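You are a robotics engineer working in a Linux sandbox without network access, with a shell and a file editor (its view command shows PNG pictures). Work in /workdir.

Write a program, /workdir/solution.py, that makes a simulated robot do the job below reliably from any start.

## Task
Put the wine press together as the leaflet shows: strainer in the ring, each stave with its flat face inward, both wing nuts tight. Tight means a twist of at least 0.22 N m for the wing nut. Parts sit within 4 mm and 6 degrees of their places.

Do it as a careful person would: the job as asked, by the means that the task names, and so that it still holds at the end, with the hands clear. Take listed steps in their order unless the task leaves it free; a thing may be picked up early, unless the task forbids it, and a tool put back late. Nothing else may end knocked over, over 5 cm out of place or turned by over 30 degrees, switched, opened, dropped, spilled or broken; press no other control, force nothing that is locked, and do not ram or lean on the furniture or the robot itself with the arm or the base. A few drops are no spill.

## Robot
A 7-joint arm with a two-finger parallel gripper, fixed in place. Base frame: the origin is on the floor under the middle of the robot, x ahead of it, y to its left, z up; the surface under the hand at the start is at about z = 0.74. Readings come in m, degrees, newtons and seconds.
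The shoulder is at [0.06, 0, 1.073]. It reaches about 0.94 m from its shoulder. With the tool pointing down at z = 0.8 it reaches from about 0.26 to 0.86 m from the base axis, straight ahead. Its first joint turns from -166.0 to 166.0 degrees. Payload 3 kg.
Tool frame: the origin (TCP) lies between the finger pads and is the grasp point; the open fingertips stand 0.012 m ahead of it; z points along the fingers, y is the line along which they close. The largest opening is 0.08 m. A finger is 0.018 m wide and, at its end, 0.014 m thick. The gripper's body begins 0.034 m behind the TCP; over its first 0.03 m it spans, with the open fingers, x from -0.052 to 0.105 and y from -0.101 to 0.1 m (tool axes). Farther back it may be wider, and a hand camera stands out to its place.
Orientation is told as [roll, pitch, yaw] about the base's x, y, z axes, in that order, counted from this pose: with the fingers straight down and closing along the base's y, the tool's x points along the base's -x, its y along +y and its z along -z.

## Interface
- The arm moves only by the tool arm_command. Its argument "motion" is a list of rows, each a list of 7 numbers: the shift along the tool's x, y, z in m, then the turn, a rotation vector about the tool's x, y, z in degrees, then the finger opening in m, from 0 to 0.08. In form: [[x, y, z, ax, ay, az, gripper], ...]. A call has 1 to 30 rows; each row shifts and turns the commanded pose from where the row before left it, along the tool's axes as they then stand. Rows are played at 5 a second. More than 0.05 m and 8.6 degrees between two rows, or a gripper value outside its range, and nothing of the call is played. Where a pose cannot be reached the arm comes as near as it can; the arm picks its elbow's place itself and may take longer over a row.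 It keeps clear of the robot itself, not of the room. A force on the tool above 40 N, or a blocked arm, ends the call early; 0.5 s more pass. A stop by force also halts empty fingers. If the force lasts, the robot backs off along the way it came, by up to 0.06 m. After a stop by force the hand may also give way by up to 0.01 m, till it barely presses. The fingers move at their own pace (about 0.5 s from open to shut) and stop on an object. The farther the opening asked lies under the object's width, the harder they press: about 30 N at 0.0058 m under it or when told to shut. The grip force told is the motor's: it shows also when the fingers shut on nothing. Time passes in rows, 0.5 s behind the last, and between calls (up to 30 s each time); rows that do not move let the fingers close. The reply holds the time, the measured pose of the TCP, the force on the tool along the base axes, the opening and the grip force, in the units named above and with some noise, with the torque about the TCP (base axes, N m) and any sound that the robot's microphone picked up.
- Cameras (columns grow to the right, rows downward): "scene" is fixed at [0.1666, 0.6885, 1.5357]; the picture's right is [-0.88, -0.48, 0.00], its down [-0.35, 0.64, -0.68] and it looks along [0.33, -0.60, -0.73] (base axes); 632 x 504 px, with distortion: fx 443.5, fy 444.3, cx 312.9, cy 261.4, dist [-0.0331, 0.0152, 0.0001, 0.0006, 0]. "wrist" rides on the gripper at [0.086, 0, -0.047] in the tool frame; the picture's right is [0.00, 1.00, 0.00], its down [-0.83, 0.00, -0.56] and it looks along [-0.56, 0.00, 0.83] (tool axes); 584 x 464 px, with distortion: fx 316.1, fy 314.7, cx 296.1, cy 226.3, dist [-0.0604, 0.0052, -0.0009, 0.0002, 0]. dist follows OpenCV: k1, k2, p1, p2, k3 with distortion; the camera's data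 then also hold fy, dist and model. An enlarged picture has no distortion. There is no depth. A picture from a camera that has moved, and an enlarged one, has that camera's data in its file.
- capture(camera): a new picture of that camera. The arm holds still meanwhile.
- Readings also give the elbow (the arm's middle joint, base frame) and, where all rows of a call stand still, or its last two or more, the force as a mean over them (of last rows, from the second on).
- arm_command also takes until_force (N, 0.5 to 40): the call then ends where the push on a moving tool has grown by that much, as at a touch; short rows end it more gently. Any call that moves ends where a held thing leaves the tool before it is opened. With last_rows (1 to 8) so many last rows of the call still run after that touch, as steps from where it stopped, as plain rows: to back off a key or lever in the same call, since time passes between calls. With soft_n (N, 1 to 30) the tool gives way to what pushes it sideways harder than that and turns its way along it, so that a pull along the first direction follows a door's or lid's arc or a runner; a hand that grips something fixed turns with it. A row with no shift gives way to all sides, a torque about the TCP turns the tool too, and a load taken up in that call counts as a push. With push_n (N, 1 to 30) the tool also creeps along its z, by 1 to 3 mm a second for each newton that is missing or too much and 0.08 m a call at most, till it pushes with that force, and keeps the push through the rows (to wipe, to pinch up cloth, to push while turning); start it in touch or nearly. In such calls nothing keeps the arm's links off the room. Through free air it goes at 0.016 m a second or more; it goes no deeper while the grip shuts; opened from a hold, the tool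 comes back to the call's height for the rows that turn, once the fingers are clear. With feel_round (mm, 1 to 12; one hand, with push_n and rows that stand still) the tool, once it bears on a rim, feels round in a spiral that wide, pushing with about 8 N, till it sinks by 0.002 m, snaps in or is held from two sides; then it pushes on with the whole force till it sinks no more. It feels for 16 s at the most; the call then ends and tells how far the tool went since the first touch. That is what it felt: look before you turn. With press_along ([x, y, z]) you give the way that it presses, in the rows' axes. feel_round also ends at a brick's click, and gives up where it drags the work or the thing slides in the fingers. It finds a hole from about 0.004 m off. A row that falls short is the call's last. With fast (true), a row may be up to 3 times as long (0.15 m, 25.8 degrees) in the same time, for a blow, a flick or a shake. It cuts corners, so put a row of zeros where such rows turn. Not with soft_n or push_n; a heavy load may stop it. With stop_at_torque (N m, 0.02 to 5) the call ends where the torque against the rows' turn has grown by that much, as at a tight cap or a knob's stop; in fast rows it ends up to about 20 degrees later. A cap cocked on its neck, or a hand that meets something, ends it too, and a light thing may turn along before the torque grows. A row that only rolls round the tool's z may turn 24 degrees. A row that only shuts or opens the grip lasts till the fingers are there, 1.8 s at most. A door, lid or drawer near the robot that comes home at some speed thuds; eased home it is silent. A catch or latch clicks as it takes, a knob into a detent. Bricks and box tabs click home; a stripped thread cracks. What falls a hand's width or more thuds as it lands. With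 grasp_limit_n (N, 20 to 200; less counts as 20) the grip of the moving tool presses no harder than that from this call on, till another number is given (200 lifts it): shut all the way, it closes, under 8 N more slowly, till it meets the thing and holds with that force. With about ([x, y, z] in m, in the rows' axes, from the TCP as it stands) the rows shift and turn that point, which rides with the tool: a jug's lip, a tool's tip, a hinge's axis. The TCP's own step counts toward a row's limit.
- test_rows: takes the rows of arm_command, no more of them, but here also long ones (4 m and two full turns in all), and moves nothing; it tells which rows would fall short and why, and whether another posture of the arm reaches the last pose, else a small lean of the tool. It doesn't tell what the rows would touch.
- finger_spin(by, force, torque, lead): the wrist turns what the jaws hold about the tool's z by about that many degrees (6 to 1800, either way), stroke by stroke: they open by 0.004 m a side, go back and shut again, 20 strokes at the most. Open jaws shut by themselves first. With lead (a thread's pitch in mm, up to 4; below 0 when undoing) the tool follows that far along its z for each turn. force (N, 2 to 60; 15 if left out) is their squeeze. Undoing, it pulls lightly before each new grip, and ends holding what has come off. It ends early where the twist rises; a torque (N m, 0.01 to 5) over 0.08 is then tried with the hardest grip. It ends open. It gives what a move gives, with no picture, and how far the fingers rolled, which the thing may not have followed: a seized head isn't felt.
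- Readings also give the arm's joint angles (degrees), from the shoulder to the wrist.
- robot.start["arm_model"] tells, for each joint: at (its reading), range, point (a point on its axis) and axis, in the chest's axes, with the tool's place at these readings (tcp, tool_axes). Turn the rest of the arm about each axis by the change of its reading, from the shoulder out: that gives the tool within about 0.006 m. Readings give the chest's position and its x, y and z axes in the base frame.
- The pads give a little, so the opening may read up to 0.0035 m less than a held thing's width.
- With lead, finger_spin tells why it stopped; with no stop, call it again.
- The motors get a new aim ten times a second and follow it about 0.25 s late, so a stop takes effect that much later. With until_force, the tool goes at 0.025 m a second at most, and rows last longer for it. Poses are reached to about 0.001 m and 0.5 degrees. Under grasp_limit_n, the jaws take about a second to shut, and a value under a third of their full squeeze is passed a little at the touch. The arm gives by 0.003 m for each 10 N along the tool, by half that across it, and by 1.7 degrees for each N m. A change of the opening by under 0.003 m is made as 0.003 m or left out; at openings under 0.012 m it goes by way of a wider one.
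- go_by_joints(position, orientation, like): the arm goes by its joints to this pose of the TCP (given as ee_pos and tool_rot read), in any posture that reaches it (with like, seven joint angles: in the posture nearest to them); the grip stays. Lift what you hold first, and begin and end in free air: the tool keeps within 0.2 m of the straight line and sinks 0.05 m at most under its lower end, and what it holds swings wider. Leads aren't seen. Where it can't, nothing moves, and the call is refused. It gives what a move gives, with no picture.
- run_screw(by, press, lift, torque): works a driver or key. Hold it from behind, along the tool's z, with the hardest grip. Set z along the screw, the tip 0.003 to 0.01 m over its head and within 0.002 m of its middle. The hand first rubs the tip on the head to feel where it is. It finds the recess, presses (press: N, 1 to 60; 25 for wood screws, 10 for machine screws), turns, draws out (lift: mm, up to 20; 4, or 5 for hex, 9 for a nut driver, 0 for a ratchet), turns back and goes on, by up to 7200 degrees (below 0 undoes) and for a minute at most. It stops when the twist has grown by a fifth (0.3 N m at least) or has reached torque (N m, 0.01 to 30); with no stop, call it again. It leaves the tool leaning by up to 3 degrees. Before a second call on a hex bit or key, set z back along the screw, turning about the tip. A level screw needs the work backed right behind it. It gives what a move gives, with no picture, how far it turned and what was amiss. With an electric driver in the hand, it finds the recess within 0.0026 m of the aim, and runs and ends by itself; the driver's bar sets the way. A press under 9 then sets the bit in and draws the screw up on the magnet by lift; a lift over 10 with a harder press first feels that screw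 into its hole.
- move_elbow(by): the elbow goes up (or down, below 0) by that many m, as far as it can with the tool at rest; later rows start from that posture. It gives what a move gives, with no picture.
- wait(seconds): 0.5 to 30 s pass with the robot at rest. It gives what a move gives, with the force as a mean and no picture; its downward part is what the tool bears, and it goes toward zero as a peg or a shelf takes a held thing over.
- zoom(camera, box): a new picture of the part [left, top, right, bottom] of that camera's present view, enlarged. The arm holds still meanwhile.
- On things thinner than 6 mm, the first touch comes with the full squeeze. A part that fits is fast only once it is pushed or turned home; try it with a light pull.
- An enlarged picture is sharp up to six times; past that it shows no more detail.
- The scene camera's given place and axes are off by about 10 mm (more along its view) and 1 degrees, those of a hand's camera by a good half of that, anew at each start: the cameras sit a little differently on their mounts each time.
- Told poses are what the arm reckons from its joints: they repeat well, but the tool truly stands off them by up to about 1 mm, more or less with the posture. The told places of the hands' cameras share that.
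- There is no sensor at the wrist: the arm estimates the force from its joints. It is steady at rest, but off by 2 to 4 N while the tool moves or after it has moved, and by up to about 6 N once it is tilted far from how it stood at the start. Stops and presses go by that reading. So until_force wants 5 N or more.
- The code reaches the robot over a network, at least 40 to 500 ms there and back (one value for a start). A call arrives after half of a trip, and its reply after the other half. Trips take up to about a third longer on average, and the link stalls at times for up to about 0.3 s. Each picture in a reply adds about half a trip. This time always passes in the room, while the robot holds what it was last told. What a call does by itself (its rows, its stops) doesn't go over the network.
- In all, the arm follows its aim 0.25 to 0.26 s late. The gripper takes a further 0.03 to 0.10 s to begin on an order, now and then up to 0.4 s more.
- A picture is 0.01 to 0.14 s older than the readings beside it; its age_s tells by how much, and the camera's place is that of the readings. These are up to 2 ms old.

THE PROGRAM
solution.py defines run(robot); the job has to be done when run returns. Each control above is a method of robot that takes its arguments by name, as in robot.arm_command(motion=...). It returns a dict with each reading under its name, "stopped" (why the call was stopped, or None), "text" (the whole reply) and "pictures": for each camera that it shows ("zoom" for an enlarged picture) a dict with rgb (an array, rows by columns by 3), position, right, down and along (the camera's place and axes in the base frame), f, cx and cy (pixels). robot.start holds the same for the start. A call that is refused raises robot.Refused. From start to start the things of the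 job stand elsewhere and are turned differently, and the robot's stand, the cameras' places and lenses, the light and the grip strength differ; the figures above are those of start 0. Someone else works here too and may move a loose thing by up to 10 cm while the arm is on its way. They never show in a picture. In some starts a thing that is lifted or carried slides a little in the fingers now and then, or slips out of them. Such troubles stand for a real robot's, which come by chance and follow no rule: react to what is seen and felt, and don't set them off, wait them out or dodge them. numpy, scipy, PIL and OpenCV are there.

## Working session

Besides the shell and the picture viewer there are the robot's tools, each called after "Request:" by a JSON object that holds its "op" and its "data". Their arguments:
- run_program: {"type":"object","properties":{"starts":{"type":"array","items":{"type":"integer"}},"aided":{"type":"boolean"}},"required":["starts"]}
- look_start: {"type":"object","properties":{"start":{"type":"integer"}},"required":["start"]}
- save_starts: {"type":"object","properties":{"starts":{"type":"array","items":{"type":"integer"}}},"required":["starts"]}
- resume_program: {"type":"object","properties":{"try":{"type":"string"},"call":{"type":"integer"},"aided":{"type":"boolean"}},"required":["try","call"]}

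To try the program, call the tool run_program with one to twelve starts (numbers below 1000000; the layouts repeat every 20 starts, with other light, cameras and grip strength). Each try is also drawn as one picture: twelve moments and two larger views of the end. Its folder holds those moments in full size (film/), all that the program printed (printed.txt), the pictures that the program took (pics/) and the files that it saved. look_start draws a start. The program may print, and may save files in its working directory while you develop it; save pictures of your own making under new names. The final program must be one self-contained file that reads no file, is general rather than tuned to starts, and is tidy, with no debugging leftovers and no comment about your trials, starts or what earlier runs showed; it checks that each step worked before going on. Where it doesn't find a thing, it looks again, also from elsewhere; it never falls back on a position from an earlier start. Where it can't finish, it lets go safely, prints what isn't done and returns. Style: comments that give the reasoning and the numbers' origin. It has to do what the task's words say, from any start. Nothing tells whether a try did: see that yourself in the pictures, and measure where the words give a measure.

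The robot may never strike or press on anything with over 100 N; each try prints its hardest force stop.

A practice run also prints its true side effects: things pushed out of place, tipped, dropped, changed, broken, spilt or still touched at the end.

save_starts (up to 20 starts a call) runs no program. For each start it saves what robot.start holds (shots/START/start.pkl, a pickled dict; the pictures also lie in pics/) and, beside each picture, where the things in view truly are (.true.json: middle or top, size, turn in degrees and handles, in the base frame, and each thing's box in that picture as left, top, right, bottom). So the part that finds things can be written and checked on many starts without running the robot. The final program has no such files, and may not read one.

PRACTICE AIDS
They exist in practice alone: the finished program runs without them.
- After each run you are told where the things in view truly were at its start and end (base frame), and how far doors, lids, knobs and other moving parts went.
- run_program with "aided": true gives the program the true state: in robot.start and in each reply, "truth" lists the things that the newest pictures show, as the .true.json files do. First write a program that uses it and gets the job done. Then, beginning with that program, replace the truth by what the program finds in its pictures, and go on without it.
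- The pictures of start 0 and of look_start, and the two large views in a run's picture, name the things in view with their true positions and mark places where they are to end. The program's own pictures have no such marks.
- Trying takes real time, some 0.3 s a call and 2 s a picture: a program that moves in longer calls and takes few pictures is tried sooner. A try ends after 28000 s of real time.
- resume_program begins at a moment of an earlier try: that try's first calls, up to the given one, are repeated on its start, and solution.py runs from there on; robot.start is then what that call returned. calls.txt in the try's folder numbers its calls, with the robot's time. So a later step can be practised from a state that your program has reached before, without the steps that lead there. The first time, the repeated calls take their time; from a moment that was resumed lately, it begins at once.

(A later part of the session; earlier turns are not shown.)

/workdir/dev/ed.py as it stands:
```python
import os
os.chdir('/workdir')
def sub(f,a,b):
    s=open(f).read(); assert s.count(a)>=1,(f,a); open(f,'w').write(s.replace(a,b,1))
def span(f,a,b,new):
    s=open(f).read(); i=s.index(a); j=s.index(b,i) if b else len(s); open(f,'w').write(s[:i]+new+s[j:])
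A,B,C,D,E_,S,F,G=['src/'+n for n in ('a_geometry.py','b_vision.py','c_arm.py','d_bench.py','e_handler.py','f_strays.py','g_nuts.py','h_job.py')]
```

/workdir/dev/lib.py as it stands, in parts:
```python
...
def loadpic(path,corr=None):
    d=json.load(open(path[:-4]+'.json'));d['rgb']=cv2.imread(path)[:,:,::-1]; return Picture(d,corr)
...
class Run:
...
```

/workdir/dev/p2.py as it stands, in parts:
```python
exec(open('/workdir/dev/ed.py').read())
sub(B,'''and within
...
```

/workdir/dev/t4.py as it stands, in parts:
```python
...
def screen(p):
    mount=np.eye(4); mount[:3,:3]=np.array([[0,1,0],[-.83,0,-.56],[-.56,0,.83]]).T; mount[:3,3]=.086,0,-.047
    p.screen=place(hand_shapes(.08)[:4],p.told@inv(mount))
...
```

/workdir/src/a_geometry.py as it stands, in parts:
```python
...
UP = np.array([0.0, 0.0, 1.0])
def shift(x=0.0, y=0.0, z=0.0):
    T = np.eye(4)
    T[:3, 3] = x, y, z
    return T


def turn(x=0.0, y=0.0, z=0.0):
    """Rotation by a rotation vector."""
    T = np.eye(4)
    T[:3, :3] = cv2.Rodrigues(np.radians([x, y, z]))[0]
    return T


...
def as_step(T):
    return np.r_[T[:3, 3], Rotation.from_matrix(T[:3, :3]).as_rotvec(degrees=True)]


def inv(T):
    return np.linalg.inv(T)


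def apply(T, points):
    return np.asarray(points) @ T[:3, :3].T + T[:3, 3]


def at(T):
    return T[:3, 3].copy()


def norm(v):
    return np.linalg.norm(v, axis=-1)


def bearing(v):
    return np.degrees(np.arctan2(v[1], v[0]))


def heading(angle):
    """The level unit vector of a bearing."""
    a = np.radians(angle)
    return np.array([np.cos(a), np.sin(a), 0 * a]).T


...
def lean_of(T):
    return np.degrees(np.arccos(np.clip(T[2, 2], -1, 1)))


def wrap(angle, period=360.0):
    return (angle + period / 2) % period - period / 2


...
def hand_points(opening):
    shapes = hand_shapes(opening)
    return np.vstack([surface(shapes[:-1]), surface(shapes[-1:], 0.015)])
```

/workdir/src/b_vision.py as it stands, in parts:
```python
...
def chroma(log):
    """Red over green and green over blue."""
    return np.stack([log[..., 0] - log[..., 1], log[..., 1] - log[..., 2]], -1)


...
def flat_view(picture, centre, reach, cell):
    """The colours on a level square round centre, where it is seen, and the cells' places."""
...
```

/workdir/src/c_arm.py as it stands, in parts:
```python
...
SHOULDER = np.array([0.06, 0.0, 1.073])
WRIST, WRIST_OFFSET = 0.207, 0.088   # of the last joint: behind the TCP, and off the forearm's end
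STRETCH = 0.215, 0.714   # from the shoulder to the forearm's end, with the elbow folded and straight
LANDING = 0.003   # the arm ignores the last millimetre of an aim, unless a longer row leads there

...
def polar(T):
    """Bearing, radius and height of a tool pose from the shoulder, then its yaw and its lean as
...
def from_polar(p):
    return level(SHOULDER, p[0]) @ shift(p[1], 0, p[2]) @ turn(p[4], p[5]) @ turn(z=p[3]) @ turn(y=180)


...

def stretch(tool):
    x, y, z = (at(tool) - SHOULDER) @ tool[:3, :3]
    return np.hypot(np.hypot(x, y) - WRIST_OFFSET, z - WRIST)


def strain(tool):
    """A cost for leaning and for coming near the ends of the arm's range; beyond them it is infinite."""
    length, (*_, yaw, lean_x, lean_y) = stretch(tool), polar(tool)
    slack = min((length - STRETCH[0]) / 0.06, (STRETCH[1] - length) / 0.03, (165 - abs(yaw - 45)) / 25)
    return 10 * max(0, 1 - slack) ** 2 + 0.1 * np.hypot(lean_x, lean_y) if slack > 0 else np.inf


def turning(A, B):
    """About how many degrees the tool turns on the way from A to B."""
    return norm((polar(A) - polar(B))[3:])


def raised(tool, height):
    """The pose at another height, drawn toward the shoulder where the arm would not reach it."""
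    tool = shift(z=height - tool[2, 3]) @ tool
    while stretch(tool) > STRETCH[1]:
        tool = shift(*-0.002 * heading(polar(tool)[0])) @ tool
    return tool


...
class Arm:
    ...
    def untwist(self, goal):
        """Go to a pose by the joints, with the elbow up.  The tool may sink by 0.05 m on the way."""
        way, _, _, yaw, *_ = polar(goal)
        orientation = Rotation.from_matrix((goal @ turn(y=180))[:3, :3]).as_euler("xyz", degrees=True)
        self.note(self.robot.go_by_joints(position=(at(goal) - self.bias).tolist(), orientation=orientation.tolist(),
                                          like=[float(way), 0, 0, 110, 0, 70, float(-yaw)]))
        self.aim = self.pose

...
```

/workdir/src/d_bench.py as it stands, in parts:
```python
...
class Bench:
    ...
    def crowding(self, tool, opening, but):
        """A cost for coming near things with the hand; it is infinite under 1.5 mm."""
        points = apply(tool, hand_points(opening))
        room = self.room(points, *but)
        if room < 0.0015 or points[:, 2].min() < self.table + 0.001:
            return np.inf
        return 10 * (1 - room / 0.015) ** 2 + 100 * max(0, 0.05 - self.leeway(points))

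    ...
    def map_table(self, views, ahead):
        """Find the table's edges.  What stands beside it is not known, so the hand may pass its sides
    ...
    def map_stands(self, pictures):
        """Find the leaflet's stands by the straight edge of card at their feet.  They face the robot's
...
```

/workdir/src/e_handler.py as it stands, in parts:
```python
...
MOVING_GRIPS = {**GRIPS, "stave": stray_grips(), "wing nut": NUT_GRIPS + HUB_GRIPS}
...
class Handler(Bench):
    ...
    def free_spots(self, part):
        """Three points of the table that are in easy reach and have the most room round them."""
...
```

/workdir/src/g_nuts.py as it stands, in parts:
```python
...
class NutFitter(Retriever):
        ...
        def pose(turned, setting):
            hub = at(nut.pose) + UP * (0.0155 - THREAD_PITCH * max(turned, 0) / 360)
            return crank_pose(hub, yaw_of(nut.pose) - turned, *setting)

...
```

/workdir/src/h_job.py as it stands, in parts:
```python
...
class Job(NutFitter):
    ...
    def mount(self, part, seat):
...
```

View /workdir/runs/025_start6/film.png

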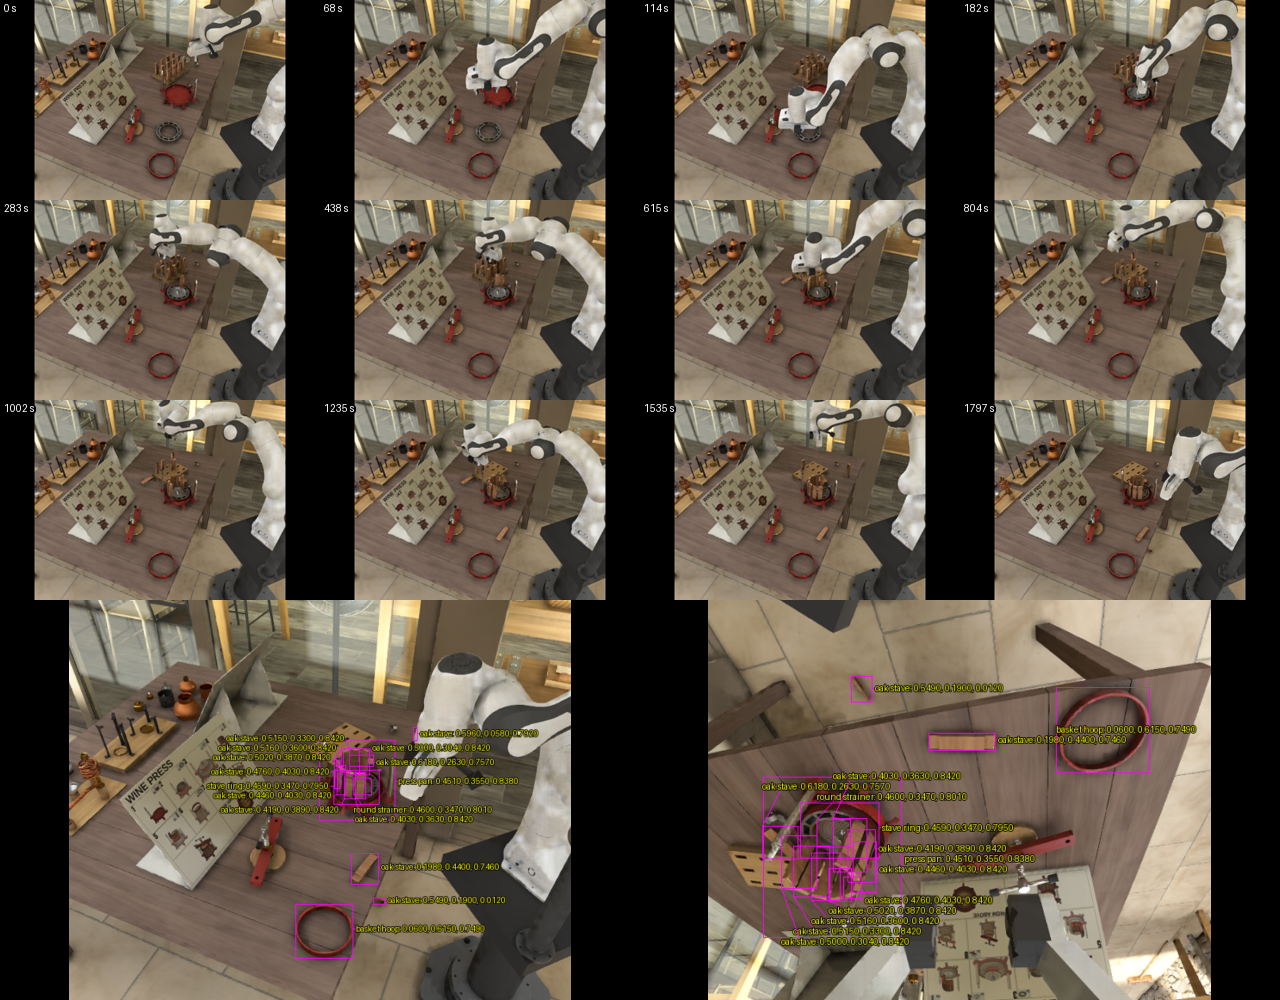

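```bash
cd /workdir; awk '$1>1608 && $1<1682' runs/025_start6/log.txt | sed 's/np.float64//g' | cut -c1-230; echo; awk '$1>1000 && $1<1052' runs/025_start15/log.txt | sed 's/np.float64//g' | grep -v cross_cuts| cut -c1-200 | head -40
```

```text
1608.9   grip 0.0 31.0 | p [0.7579 0.3132 0.8393] pol [94. 41. -3.] F [-2.1, -0.4, -0.8] T [0.08, 0.2, 0.21] w 0.0124 
1610.4 take stave 15s 
1610.4   choose 0.6s cost 100 open 0.018 [[0.62, 186.01, 5.15, -49.62]]
1626.5   UNTWIST [ 0.1  0.3 -0.2][-0.3  0.1  0. ] [22.7, -12.2, -31.3, 150.1, -9.0, -9.2, -180.9] | p [ 0.6067 -0.061   1.0941] pol [186.   5. -50.] F [0.9, -0.3, -3.6] T [-0.27, -0.37, -0.06] w 0.0122 
1631.5   fit 398_stave pic 267 HELD 0.57 [-0.1  0.9  0.7][-3.9 -0.4  0.1] [[ 0.6634 -0.0662  0.9633] yaw -89.5 lean 93.9]
1631.5   fit 399_stave pic 267 HELD 0.85 [-0.2  0.3  0.7][-3.9 -1.1  0.6] [[ 0.6634 -0.0667  0.9632] yaw -88.9 lean 93.8]
1631.5 review  1s True
1631.5 bring  25s 
1634.6   STOP 10 {} | p [ 0.6752 -0.0691  0.9531] pol [185.   4. -53.] F [0.8, -0.1, -3.7] T [-0.12, -0.23, 0.15] w 0.0122 
1634.6 !! set_in the arm did not get to its aim (out of reach)
1634.6 !! set_down the arm did not get to its aim (out of reach)
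1637.0 recover  2s 
1637.0 ===== stave 9 3
1637.0 !! choose no pose of the hand is both in reach and clear
1637.0 !! bring no pose of the hand is both in reach and clear
1637.0 !! set_in no pose of the hand is both in reach and clear
1637.0   choose 2.4s cost 106 open 0.018 [[0.57, -85.02, 53.61, 3.91]]
1652.8 recover  2s 
1652.8   choose 0.8s cost 103 open 0.018 [[0.41, 159.09, -19.89, -49.93]]
1662.0   STOP 39 {} | p [0.4693 0.1227 1.0534] pol [130. -11. -44.] F [1.6, -0.1, -2.8] T [-0.17, -0.11, -0.14] w 0.0122 
1662.9   STOP 2 {} | p [0.4684 0.1228 1.0532] pol [130. -11. -44.] F [0.6, 0.6, -2.6] T [-0.14, -0.33, -0.14] w 0.0122 
1663.8   STOP 2 {} | p [0.4684 0.1228 1.0532] pol [130. -11. -44.] F [0.6, 0.6, -2.7] T [-0.13, -0.34, -0.14] w 0.0122 
1666.0 recover  2s 
1666.0 ===== stave 9 5
1668.3   STOP 2 {} | p [0.4684 0.1228 1.0532] pol [130. -11. -44.] F [0.7, 0.6, -2.3] T [-0.14, -0.33, -0.14] w 0.0303 
1668.3   SOUND ['heard: thud']
1668.3 !! set_in the arm did not get to its aim (out of reach)
1669.4   SOUND ['heard: thud']
1670.3 recover  1s 
1670.3   choose 3.1s cost 106 open 0.018 [[0.51, -49.5, 41.36, 34.33]]
1673.5   STOP 25 {} | p [0.4684 0.1228 1.0532] pol [130. -11. -44.] F [0.7, 0.6, -2.4] T [-0.14, -0.34, -0.15] w 0.0303 
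1674.5   STOP 2 {} | p [0.4684 0.1228 1.0532] pol [130. -11. -44.] F [0.6, 0.6, -2.4] T [-0.14, -0.34, -0.15] w 0.0303 
1675.4   STOP 2 {} | p [0.4684 0.1228 1.0532] pol [130. -11. -44.] F [0.6, 0.6, -2.4] T [-0.15, -0.35, -0.16] w 0.0303 
1681.4   UNTWIST [-0.  -0.3  0.3][-0.2  0.1 -0.1] [42.6, 19.3, 26.1, 95.7, 26.4, 108.2, 40.5] | p [0.1626 0.4962 1.0976] pol [-50.  42.  34.] F [1.2, -0.9, 0.5] T [0.14, 0.22, -0.12] w 0.0303 

1001.8 review  1s True
1001.8   fit 284_stave pic 193  0.9 [-0.5  0.6  1.3][ 0.  -0.5  0. ] [[0.6717 0.0726 0.7469] yaw 0.1 lean 90.5]
1006.7   fit 285_stave pic 194  0.82 [-0.4 -0.4 -1.1][-0.   0.5 -0.1] [[0.6713 0.0722 0.7458] yaw 31.0 lean 90.1]
1010.6   feel False left [ 0.3  0.  -0.1] | p [0.7007 0.0746 0.7568] pol [ -2.  -0. -10.] F [0.8, 0.1, 1.6] T [-0.08, 0.06, -0.12] w 0.034 
1012.6   grip 0.0 25.1 | p [0.7007 0.0747 0.7569] pol [ -2.  -0. -10.] F [1.0, 0.0, 1.7] T [-0.08, 0.02, -0.09] w 0.0235 
1014.0 take stave 16s 
1014.0   choose 0.3s cost 100 open 0.029 [[0.44, -56.48, -8.34, -5.45]]
1020.0   fit 286_stave pic 195 HELD 0.96 [ 2.3 -0.  -0.2][ 0.2 -0.1 -0. ] [[0.2744 0.364  0.9589] yaw 38.6 lean 90.1]
1020.0 review  1s True
1020.0 bring  9s 
1025.5   feel False left [-0.6  0.  -0.2] | p [0.2998 0.3639 0.7646] pol [-57.  -8.  -5.] F [1.4, -0.8, 0.8] T [0.02, 0.14, -0.03] w 0.0235 
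1026.5   fit 287_stave pic 197 HELD 0.92 [ 0.4 -0.  -0.3][-0.1  0.1  0. ] [[0.273  0.3637 0.753 ] yaw 55.6 lean 90.0]
1028.6   feel False left [-0.3  0.3 -0.9] | p [0.2991 0.3637 0.7566] pol [-57.  -8.  -5.] F [1.0, 1.0, 3.5] T [-0.15, -0.01, -0.1] w 0.0235 
1029.6 set_in  20s 
1031.6   grip 0.036 0.0 | p [0.2991 0.3639 0.756 ] pol [-57.  -8.  -5.] F [1.3, 0.4, 2.1] T [-0.13, 0.2, -0.04] w 0.0356 
1033.0 let_go  2s 
1033.0   choose 0.1s cost 0 open 0.036 [[0.36, 47.53, 3.69, -3.38]]
1038.6   choose 0.2s cost 0 open 0.036 [[0.46, 127.16, -15.94, -12.08]]
1044.3   choose 0.2s cost 0 open 0.036 [[0.55, 208.78, -2.41, 4.38]]
1050.1   fit 288_stave pic 198  0.73 [-1.6 -0.3  0.9][-0.1  0.   0.1] [[0.2706 0.3635 0.7458] yaw -81.9 lean 90.0]
1050.1   fit 289_stave pic 198  0.59 [-2.5 -0.3  3.9][0.1 0.  0.1] [[0.2697 0.3635 0.7488] yaw 113.2 lean 90.0]
1050.1   fit 290_stave pic 198  0.73 [-0. -0.  0.][ 0. -0. -0.] [[0.2706 0.3635 0.7458] yaw -78.0 lean 90.0]
1050.1   fit 291_stave pic 198  0.56 [ 0.1 -0.   3. ][-0.  0. -0.] [[0.2707 0.3635 0.7488] yaw 108.9 lean 90.0]
1050.1   fit 292_stave pic 198  0.74 [-0.3  0.3 -0.3][-0.   0.   0.4] [[0.2703 0.3638 0.7455] yaw -89.5 lean 90.0]
1050.1   fit 293_stave pic 199  0.82 [-0.   0.1 -0.1][-0.   0.1 -0. ] [[0.2706 0.3636 0.7457] yaw -143.2 lean 89.9]
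1050.1   fit 294_stave pic 200  0.86 [ 0.1 -0.3 -0.2][-0.  -0.  -0.4] [[0.2707 0.3633 0.7456] yaw 78.0 lean 90.1]
1050.1   fit 295_stave pic 198  0.71 [-0.2  0.3 -0.3][-0.  -0.  -0.4] [[0.3754 0.3638 0.7455] yaw -88.2 lean 90.0]
1050.1   fit 296_stave pic 199  0.9 [-0.1  0.   0.2][-0.1 -0.  -0. ] [[0.3755 0.3635 0.746 ] yaw -91.4 lean 90.0]
1050.1   fit 297_stave pic 200  0.86 [ 0.2 -0.3 -0.3][0.  0.1 0.4] [[0.3758 0.3632 0.7454] yaw 72.7 lean 89.9]
1050.1 identify stave 13s True
1050.1   TRUTH ((2.0), 90, 102.0) believed [[0.2706 0.3635 0.7458] yaw -78.0 lean 90.0]
1050.1 find stave 14s 
1050.1 set_down stave 52s 
1050.1   choose 6.1s cost 100 open 0.034 [[0.45, 125.89, 0.06, -0.05], [0.45, 126.0, 0.0, 0.0]]
```

```bash
cd /workdir; ls shots | tr '\n' ' '; python3 - <<'EOF'
import pickle,glob,numpy as np
np.set_printoptions(precision=4,suppress=True,linewidth=200)
s=pickle.load(open('shots/0/start.pkl','rb')) if glob.glob('shots/0/start.pkl') else pickle.load(open(glob.glob('shots/*/start.pkl')[0],'rb'))
m=s['arm_model']; print(type(m), m if not isinstance(m,dict) else list(m))
for k,v in m.items():
    if isinstance(v,list) and isinstance(v[0],dict):
        for j in v: print(j)
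    else: print(k,v)
print({tuple(np.round(pickle.load(open(f,'rb'))['chest position'],2)) for f in glob.glob('shots/*/start.pkl')})
EOF
```

```text
0 1 10 11 12 13 14 15 16 17 18 19 2 3 4 5 6 7 8 9 <class 'dict'> ['at', 'range', 'point', 'axis', 'slides', 'tcp', 'tool_axes']
at [-23.21, -34.82, -1.49, 147.18, -0.93, 67.68, -24.09]
range [[-164.0, 164.0], [-99.0, 99.0], [-164.0, 164.0], [6.0, 174.0], [-164.0, 164.0], [-33.0, 179.0], [-209.0, 119.0]]
point [[0.06, 0.0, 0.0], [0.06, 0.0, 0.0], [-0.1058, 0.0711, 0.2594], [-0.0444, 0.0425, 0.3065], [0.3079, -0.1165, 0.2367], [0.3079, -0.1165, 0.2367], [0.3881, -0.1523, 0.1296]]
axis [[0.0, 0.0, 1.0], [0.3941, 0.9191, 0.0], [-0.5247, 0.225, 0.821], [0.4136, 0.9104, 0.0148], [0.8443, -0.3773, -0.3806], [0.4079, 0.913, -0.0003], [-0.001, 0.0002, -1.0]]
slides [False, False, False, False, False, False, False]
tcp [0.388, -0.1523, 0.0296]
tool_axes [[-1.0, -0.0002, 0.001], [-0.0002, 1.0, 0.0002], [-0.001, 0.0002, -1.0]]
{(np.float64(0.0), np.float64(-0.0), np.float64(1.07))}
```

```bash
cd /workdir; cat > /tmp/e.py <<'EOF'
exec(open('/workdir/dev/ed.py').read())
sub(C,'''STRETCH = 0.215, 0.714   # from the shoulder to the forearm's end, with the elbow folded and straight
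''','''UPPER_ARM, FOREARM = 0.3266, 0.3928   # from joint to joint
UPPER_KINK, FORE_KINK = 14.63, 12.13  # between those lines and the axes about which the two limbs roll
STRETCH = 0.714   # from the shoulder to the forearm's end, with the elbow nearly straight
''')
span(C,"def strain(tool):","def turning(",'''def posture(tool):
    """The seven joint angles for a pose, with the elbow up; None if the hand would have to line up
    with the forearm, where the wrist's joints whirl."""
    z, wrist = tool[:3, 2], apply(tool, [0, 0, -WRIST]) - SHOULDER
    forearm = heading(bearing(wrist)) + 0.3 * UP
    for _ in range(4):   # the forearm's direction and the place of its end depend on each other
        offset = forearm - (forearm @ z) * z
        offset = offset / norm(offset)
        end = wrist - WRIST_OFFSET * offset
        length, way = min(norm(end), STRETCH), bearing(end)
        at_elbow, at_end = (np.degrees(np.arccos(np.clip((a * a + b * b - c * c) / (2 * a * b), -1, 1)))
                            for a, b, c in ((UPPER_ARM, FOREARM, length), (length, FOREARM, UPPER_ARM)))
        droop = at_end + FORE_KINK - np.degrees(np.arcsin(end[2] / norm(end)))
        forearm = heading(way) * np.cos(np.radians(droop)) - UP * np.sin(np.radians(droop))
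    if forearm @ offset < 0.15:
        return None
    elbow, (x, y, _) = 180 - at_elbow + UPPER_KINK + FORE_KINK, offset @ tool[:3, :3]
    across = np.array([offset[1] * z[2] - offset[2] * z[1], offset[2] * z[0] - offset[0] * z[2],
                       offset[0] * z[1] - offset[1] * z[0]])
    roll = bearing([across @ heading(way + 90), across[2] / np.cos(np.radians(droop))])
    return [way, droop + 90 - elbow, 0, elbow, roll, bearing([forearm @ z, forearm @ offset]),
            wrap(bearing([-x, y]) + 45) - 45]


def strain(tool):
    """A cost for leaning and for coming near the ends of the arm's range; beyond them it is infinite."""
    reserve = STRETCH - stretch(tool)
    if reserve < 0 or (joints := posture(tool)) is None:
        return np.inf
    # The joints' ranges are those of the robot's data: 174, 164 either way, and -209 to 119.
    slack = min(reserve / 0.03, (174 - joints[3]) / 10, (120 - abs(joints[4])) / 40, (joints[5] - 8) / 25,
                (164 - abs(joints[6] + 45)) / 25)
    return 10 * max(0, 1 - slack) ** 2 + 0.1 * (180 - lean_of(tool)) if slack > 0 else np.inf


''')
sub(C,"while stretch(tool) > STRETCH[1]:","while stretch(tool) > STRETCH:")
sub(C,"        way, _, _, yaw, *_ = polar(goal)\n","        like = posture(goal) or self.reply[\"joint angles\"]\n")
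sub(C,"like=[float(way), 0, 0, 110, 0, 70, float(-yaw)]))","like=[float(angle) for angle in like]))")
EOF
python3 /tmp/e.py; cd dev; cat > t12.py <<'EOF'
from lib import *
import time
m=pickle.load(open('/workdir/shots/0/start.pkl','rb'))['arm_model']
def fk(q):
    T=np.eye(4)
    for a,p,ax,v in zip(m['at'],m['point'],m['axis'],q): T=T@shift(*p)@turn(*(np.array(ax)*(v-a)))@shift(*-np.array(p))
    E=shift(*m['tcp']); E[:3,:3]=np.array(m['tool_axes']).T
    return shift(0,0,1.073)@T@E
rng=np.random.default_rng(0); errs=[]; t=0
for i in range(400):
    T=from_polar([rng.uniform(-60,60),rng.uniform(.3,.85),rng.uniform(-.32,0),rng.uniform(-110,200),*rng.uniform(-40,40,2)])
    t0=time.time(); s=strain(T); t+=time.time()-t0
    if s<np.inf:
        q=posture(T); d=as_step(inv(T)@fk(q)); errs.append((norm(d[:3]),norm(d[3:]),q[5],q[4]))
errs=np.array(errs); print(len(errs),np.percentile(errs[:,:2],[50,90,99,100],axis=0),t/400)
for z in(.76,.86,.95):
  print('z',z)
  for r in(.35,.45,.55,.65,.75,.82):
    print(r,[round(strain(from_polar([0,r,z-1.073,0,0,l]))) if strain(from_polar([0,r,z-1.073,0,0,l]))<99 else '-' for l in range(-60,61,10)],[round(strain(from_polar([0,r,z-1.073,45,l,0]))) if strain(from_polar([0,r,z-1.073,45,l,0]))<99 else '-' for l in range(0,61,15)])
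print(at(from_polar([0,.5,0,0,0,-30])@shift(z=-.2)))
EOF
python3 t12.py
```

```text
287 [[ 0.0003  0.2251]
 [ 0.0087  2.5197]
 [ 0.0318  8.4235]
 [ 0.0385 10.8955]] 0.00016772687435150145
z 0.76
0.35 ['-', '-', '-', '-', '-', '-', '-', 5, 2, 3, 4, 5, 6] ['-', 6, 3, 4, 6]
0.45 ['-', '-', '-', '-', '-', '-', 7, 2, 2, 3, 4, 5, 6] [7, 4, 3, 4, 6]
0.55 ['-', '-', '-', '-', '-', '-', 2, 1, 2, 3, 4, 5, 8] [2, 2, 3, 4, 6]
0.65 ['-', '-', '-', '-', '-', 5, 0, 1, 2, 3, '-', '-', '-'] [0, 1, 3, 4, 6]
0.75 ['-', '-', '-', '-', 7, 1, 0, 6, '-', '-', '-', '-', '-'] [0, 1, 3, 6, 14]
0.82 ['-', '-', '-', 10, 2, 8, '-', '-', '-', '-', '-', '-', '-'] ['-', '-', '-', '-', '-']
z 0.86
0.35 ['-', '-', '-', '-', '-', '-', 2, 1, 2, 3, 4, 5, 6] [2, 2, 3, 4, 6]
0.45 ['-', '-', '-', '-', '-', 9, 1, 1, 2, 3, 4, 5, 6] [1, 2, 3, 4, 6]
0.55 ['-', '-', '-', '-', '-', 5, 0, 1, 2, 3, 4, 5, 6] [0, 1, 3, 4, 6]
0.65 ['-', '-', '-', '-', 9, 2, 0, 1, 2, 3, '-', '-', '-'] [0, 1, 3, 4, 6]
0.75 ['-', '-', '-', '-', 4, 1, 0, 4, '-', '-', '-', '-', '-'] [0, 1, 3, 4, 7]
0.82 ['-', '-', '-', 7, 2, 3, '-', '-', '-', '-', '-', '-', '-'] ['-', '-', '-', '-', '-']
z 0.95
0.35 ['-', '-', '-', '-', '-', 4, 0, 1, 2, 3, 4, 5, 6] [0, 1, 3, 4, 6]
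0.45 ['-', '-', '-', '-', 9, 2, 0, 1, 2, 3, 4, 5, 6] [0, 1, 3, 4, 6]
0.55 ['-', '-', '-', '-', 7, 1, 0, 1, 2, 3, 4, 5, 6] [0, 1, 3, 4, 6]
0.65 ['-', '-', '-', '-', 4, 1, 0, 1, 2, 3, '-', '-', '-'] [0, 1, 3, 4, 6]
0.75 ['-', '-', '-', 8, 2, 1, 0, 6, '-', '-', '-', '-', '-'] [0, 1, 3, 4, 6]
0.82 ['-', '-', '-', 4, 2, 4, '-', '-', '-', '-', '-', '-', '-'] ['-', '-', '-', '-', '-']
[0.46   0.     1.2462]
```

```bash
cd /workdir; cat > /tmp/e.py <<'EOF'
exec(open('/workdir/dev/ed.py').read())
span(C,"UPPER_ARM, FOREARM =","LANDING =",'''UPPER_ARM, FOREARM = 0.3266, 0.3928   # from joint to joint
FOREARM_KINK = 12.1   # between that line and the axis about which the forearm rolls
STRETCH = 0.215, 0.714   # from the shoulder to the forearm's end, with the elbow folded and straight
''')
span(C,"def stretch(tool):","def turning(",'''def posture(tool):
    """With the whole arm in one plane: its stretch, the bend of the wrist and the turn of the last joint."""
    x, y, z = (at(tool) - SHOULDER) @ tool[:3, :3]
    end = np.array([z - WRIST, np.hypot(x, y) - WRIST_OFFSET])
    length = norm(end)
    cosine = (length ** 2 + FOREARM ** 2 - UPPER_ARM ** 2) / (2 * length * FOREARM)
    bend = bearing(end) - np.degrees(np.arccos(np.clip(cosine, -1, 1))) - FOREARM_KINK
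    return length, bend, wrap(bearing([-x, y]) + 45) - 45


def strain(tool):
    """A cost for leaning and for coming near the ends of the arm's range; beyond them it is infinite.
    The wrist bends back to -33 degrees, but the elbow swings out before that."""
    (length, bend, spin), (*_, yaw, lean_x, lean_y) = posture(tool), polar(tool)
    slack = min((length - STRETCH[0]) / 0.06, (STRETCH[1] - length) / 0.03, (bend + 18) / 25,
                (165 - abs(yaw - 45)) / 25, (170 - abs(spin + 45)) / 25)
    return 10 * max(0, 1 - slack) ** 2 + 0.1 * np.hypot(lean_x, lean_y) if slack > 0 else np.inf


''')
sub(C,"while stretch(tool) > STRETCH:","while posture(tool)[0] > STRETCH[1]:")
sub(C,"        like = posture(goal) or self.reply[\"joint angles\"]\n","        way, _, _, yaw, *_ = polar(goal)\n")
sub(C,"like=[float(angle) for angle in like]))","like=[float(way), 0, 0, 110, 0, 70, float(-yaw)]))")
EOF
python3 /tmp/e.py; cd dev; cat > sim.py <<'EOF'
from lib import *
import time
class FA(Arm):
    def __init__(s,pose,width):
        s.pose=s.aim=pose; s.width=width; s.opening=.03; s.asked=0
        s.mount=np.eye(4); s.mount[:3,:3]=np.array([[0,1,0],[-.83,0,-.56],[-.56,0,.83]]).T; s.mount[:3,3]=.086,0,-.047
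    def reaches(s,p): s.asked+=1; return True
def state(run,n,name):
    """Job as it stood at a fit; returns job, part"""
    R=Run(run); f=[f for f in R.fits if f[0]==n and f[1]==name][-1]
    j=Job(FA(f[5],f[6])); pool=j.loose+j.staves+j.studs
    def give(nm,T):
        p=next(p for p in pool if p.name==nm and p.pose is None); p.pose=T; return p
    part=give(name,f[2])
    for nm,T in f[8]: give(nm,T)
    j.table=j.pan.pose[2,3]
    ps=[loadpic(x,np.zeros(6)) for x in R.files[:4]]
    from t4 import screen
    [screen(p) for p in ps]; views=[(p,p.eye*[1,1,0]+[0,0,.74]) for p in ps[:3]]
    j.tint=np.median(np.vstack([(lambda c,s,_:chroma(c[s]))(*flat_view(p,s,.15,.01)) for p,s in views]),0)
    j.map_table(views,bearing(ps[1].eye-SHOULDER)); j.look_at=lambda *a:None; j.arm.picture=lambda:ps[3]; j.map_stands(ps[:3]); del j.look_at,j.arm.picture
    return j,part
class Done(Exception): pass
def plan(j,f,*a):
    ch=j.choose
    def c(o,*b):
        o=list(o); t=time.time()
        try: r=ch(o,*b)
        except Stuck: print('  stuck',len(o),round(time.time()-t,1)); raise Done
        print('  options',len(o),round(time.time()-t,1),'s cost',round(r[0]),'open',r[1],[polar(l[-1])[[1,3,4,5]].round(2).tolist() for l in r[2]]); j.last=r; raise Done
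    j.choose=c
    try: f(*a)
    except Done: pass
    del j.choose
EOF
python3 - <<'EOF'
from sim import *
j,p=state('025_start15',200,'stave'); print(p.pose, j.table, j.free_spots(p))
plan(j,j.set_down,p)
for c,o,w,T in MOVING_GRIPS['stave']:
    tool=p.pose@T
    if c==0 and w>.02 and 29<180-lean_of(tool)<61: print(round(180-lean_of(tool)),polar(tool)[3:].round(),round(strain(tool),1),round(strain(tool@shift(z=-.08)),1),j.crowding(tool,o,(p,)),apply(tool,hand_points(o))[:,2].min()-j.table)
EOF
```

```text
[[ 0.0015 -0.0001 -1.      0.3758]
 [ 0.0049  1.     -0.0001  0.3632]
 [ 1.     -0.0049  0.0015  0.7454]
 [ 0.      0.      0.      1.    ]] 0.7402975145559645 [array([0.3245, 0.3641, 0.7403]), array([0.2552, 0.4385, 0.7403]), array([0.391 , 0.2586, 0.7403])]
  options 6048 0.4 s cost 0 open 0.033800000000000004 [[0.43, 123.44, -25.12, -16.24], [0.44, 67.52, 55.44, -22.94]]
60 [-59. -52. -31.] 9.2 9.2 inf -0.05774482421264926
50 [-58. -43. -26.] 7.1 5.3 inf -0.039708996065069724
40 [-57. -34. -21.] 7.6 4.2 inf -0.022699640622008577
30 [-57. -25. -16.] 6.5 3.2 inf -0.004797257050380699
30 [-52.  23.  19.] 3.0 3.0 inf 0.0030716518396664005
40 [-51.  31.  25.] 4.0 4.0 inf 0.0034627636709184673
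50 [-50.  38.  32.] 5.0 5.0 inf 0.003946534547292657
60 [-50.  46.  39.] 6.0 6.0 inf -0.006736066397870721
60 [130.  46.  39.] 6.0 6.0 inf -0.05813613426261344
50 [130.  38.  32.] 5.0 5.0 inf -0.04011925682046813
40 [129.  31.  25.] 4.0 4.0 inf -0.023110172553375663
30 [128.  23.  19.] 3.0 3.0 inf -0.005199404232863247
30 [123. -25. -16.] 6.5 3.2 0.0 0.003150516179569185
40 [123. -34. -21.] 7.6 4.2 0.0 0.0035592415398880695
50 [122. -43. -26.] 7.1 5.0 0.0 0.0040615123942430165
60 [121. -52. -31.] 6.4 6.0 inf -0.006396455927203282
```

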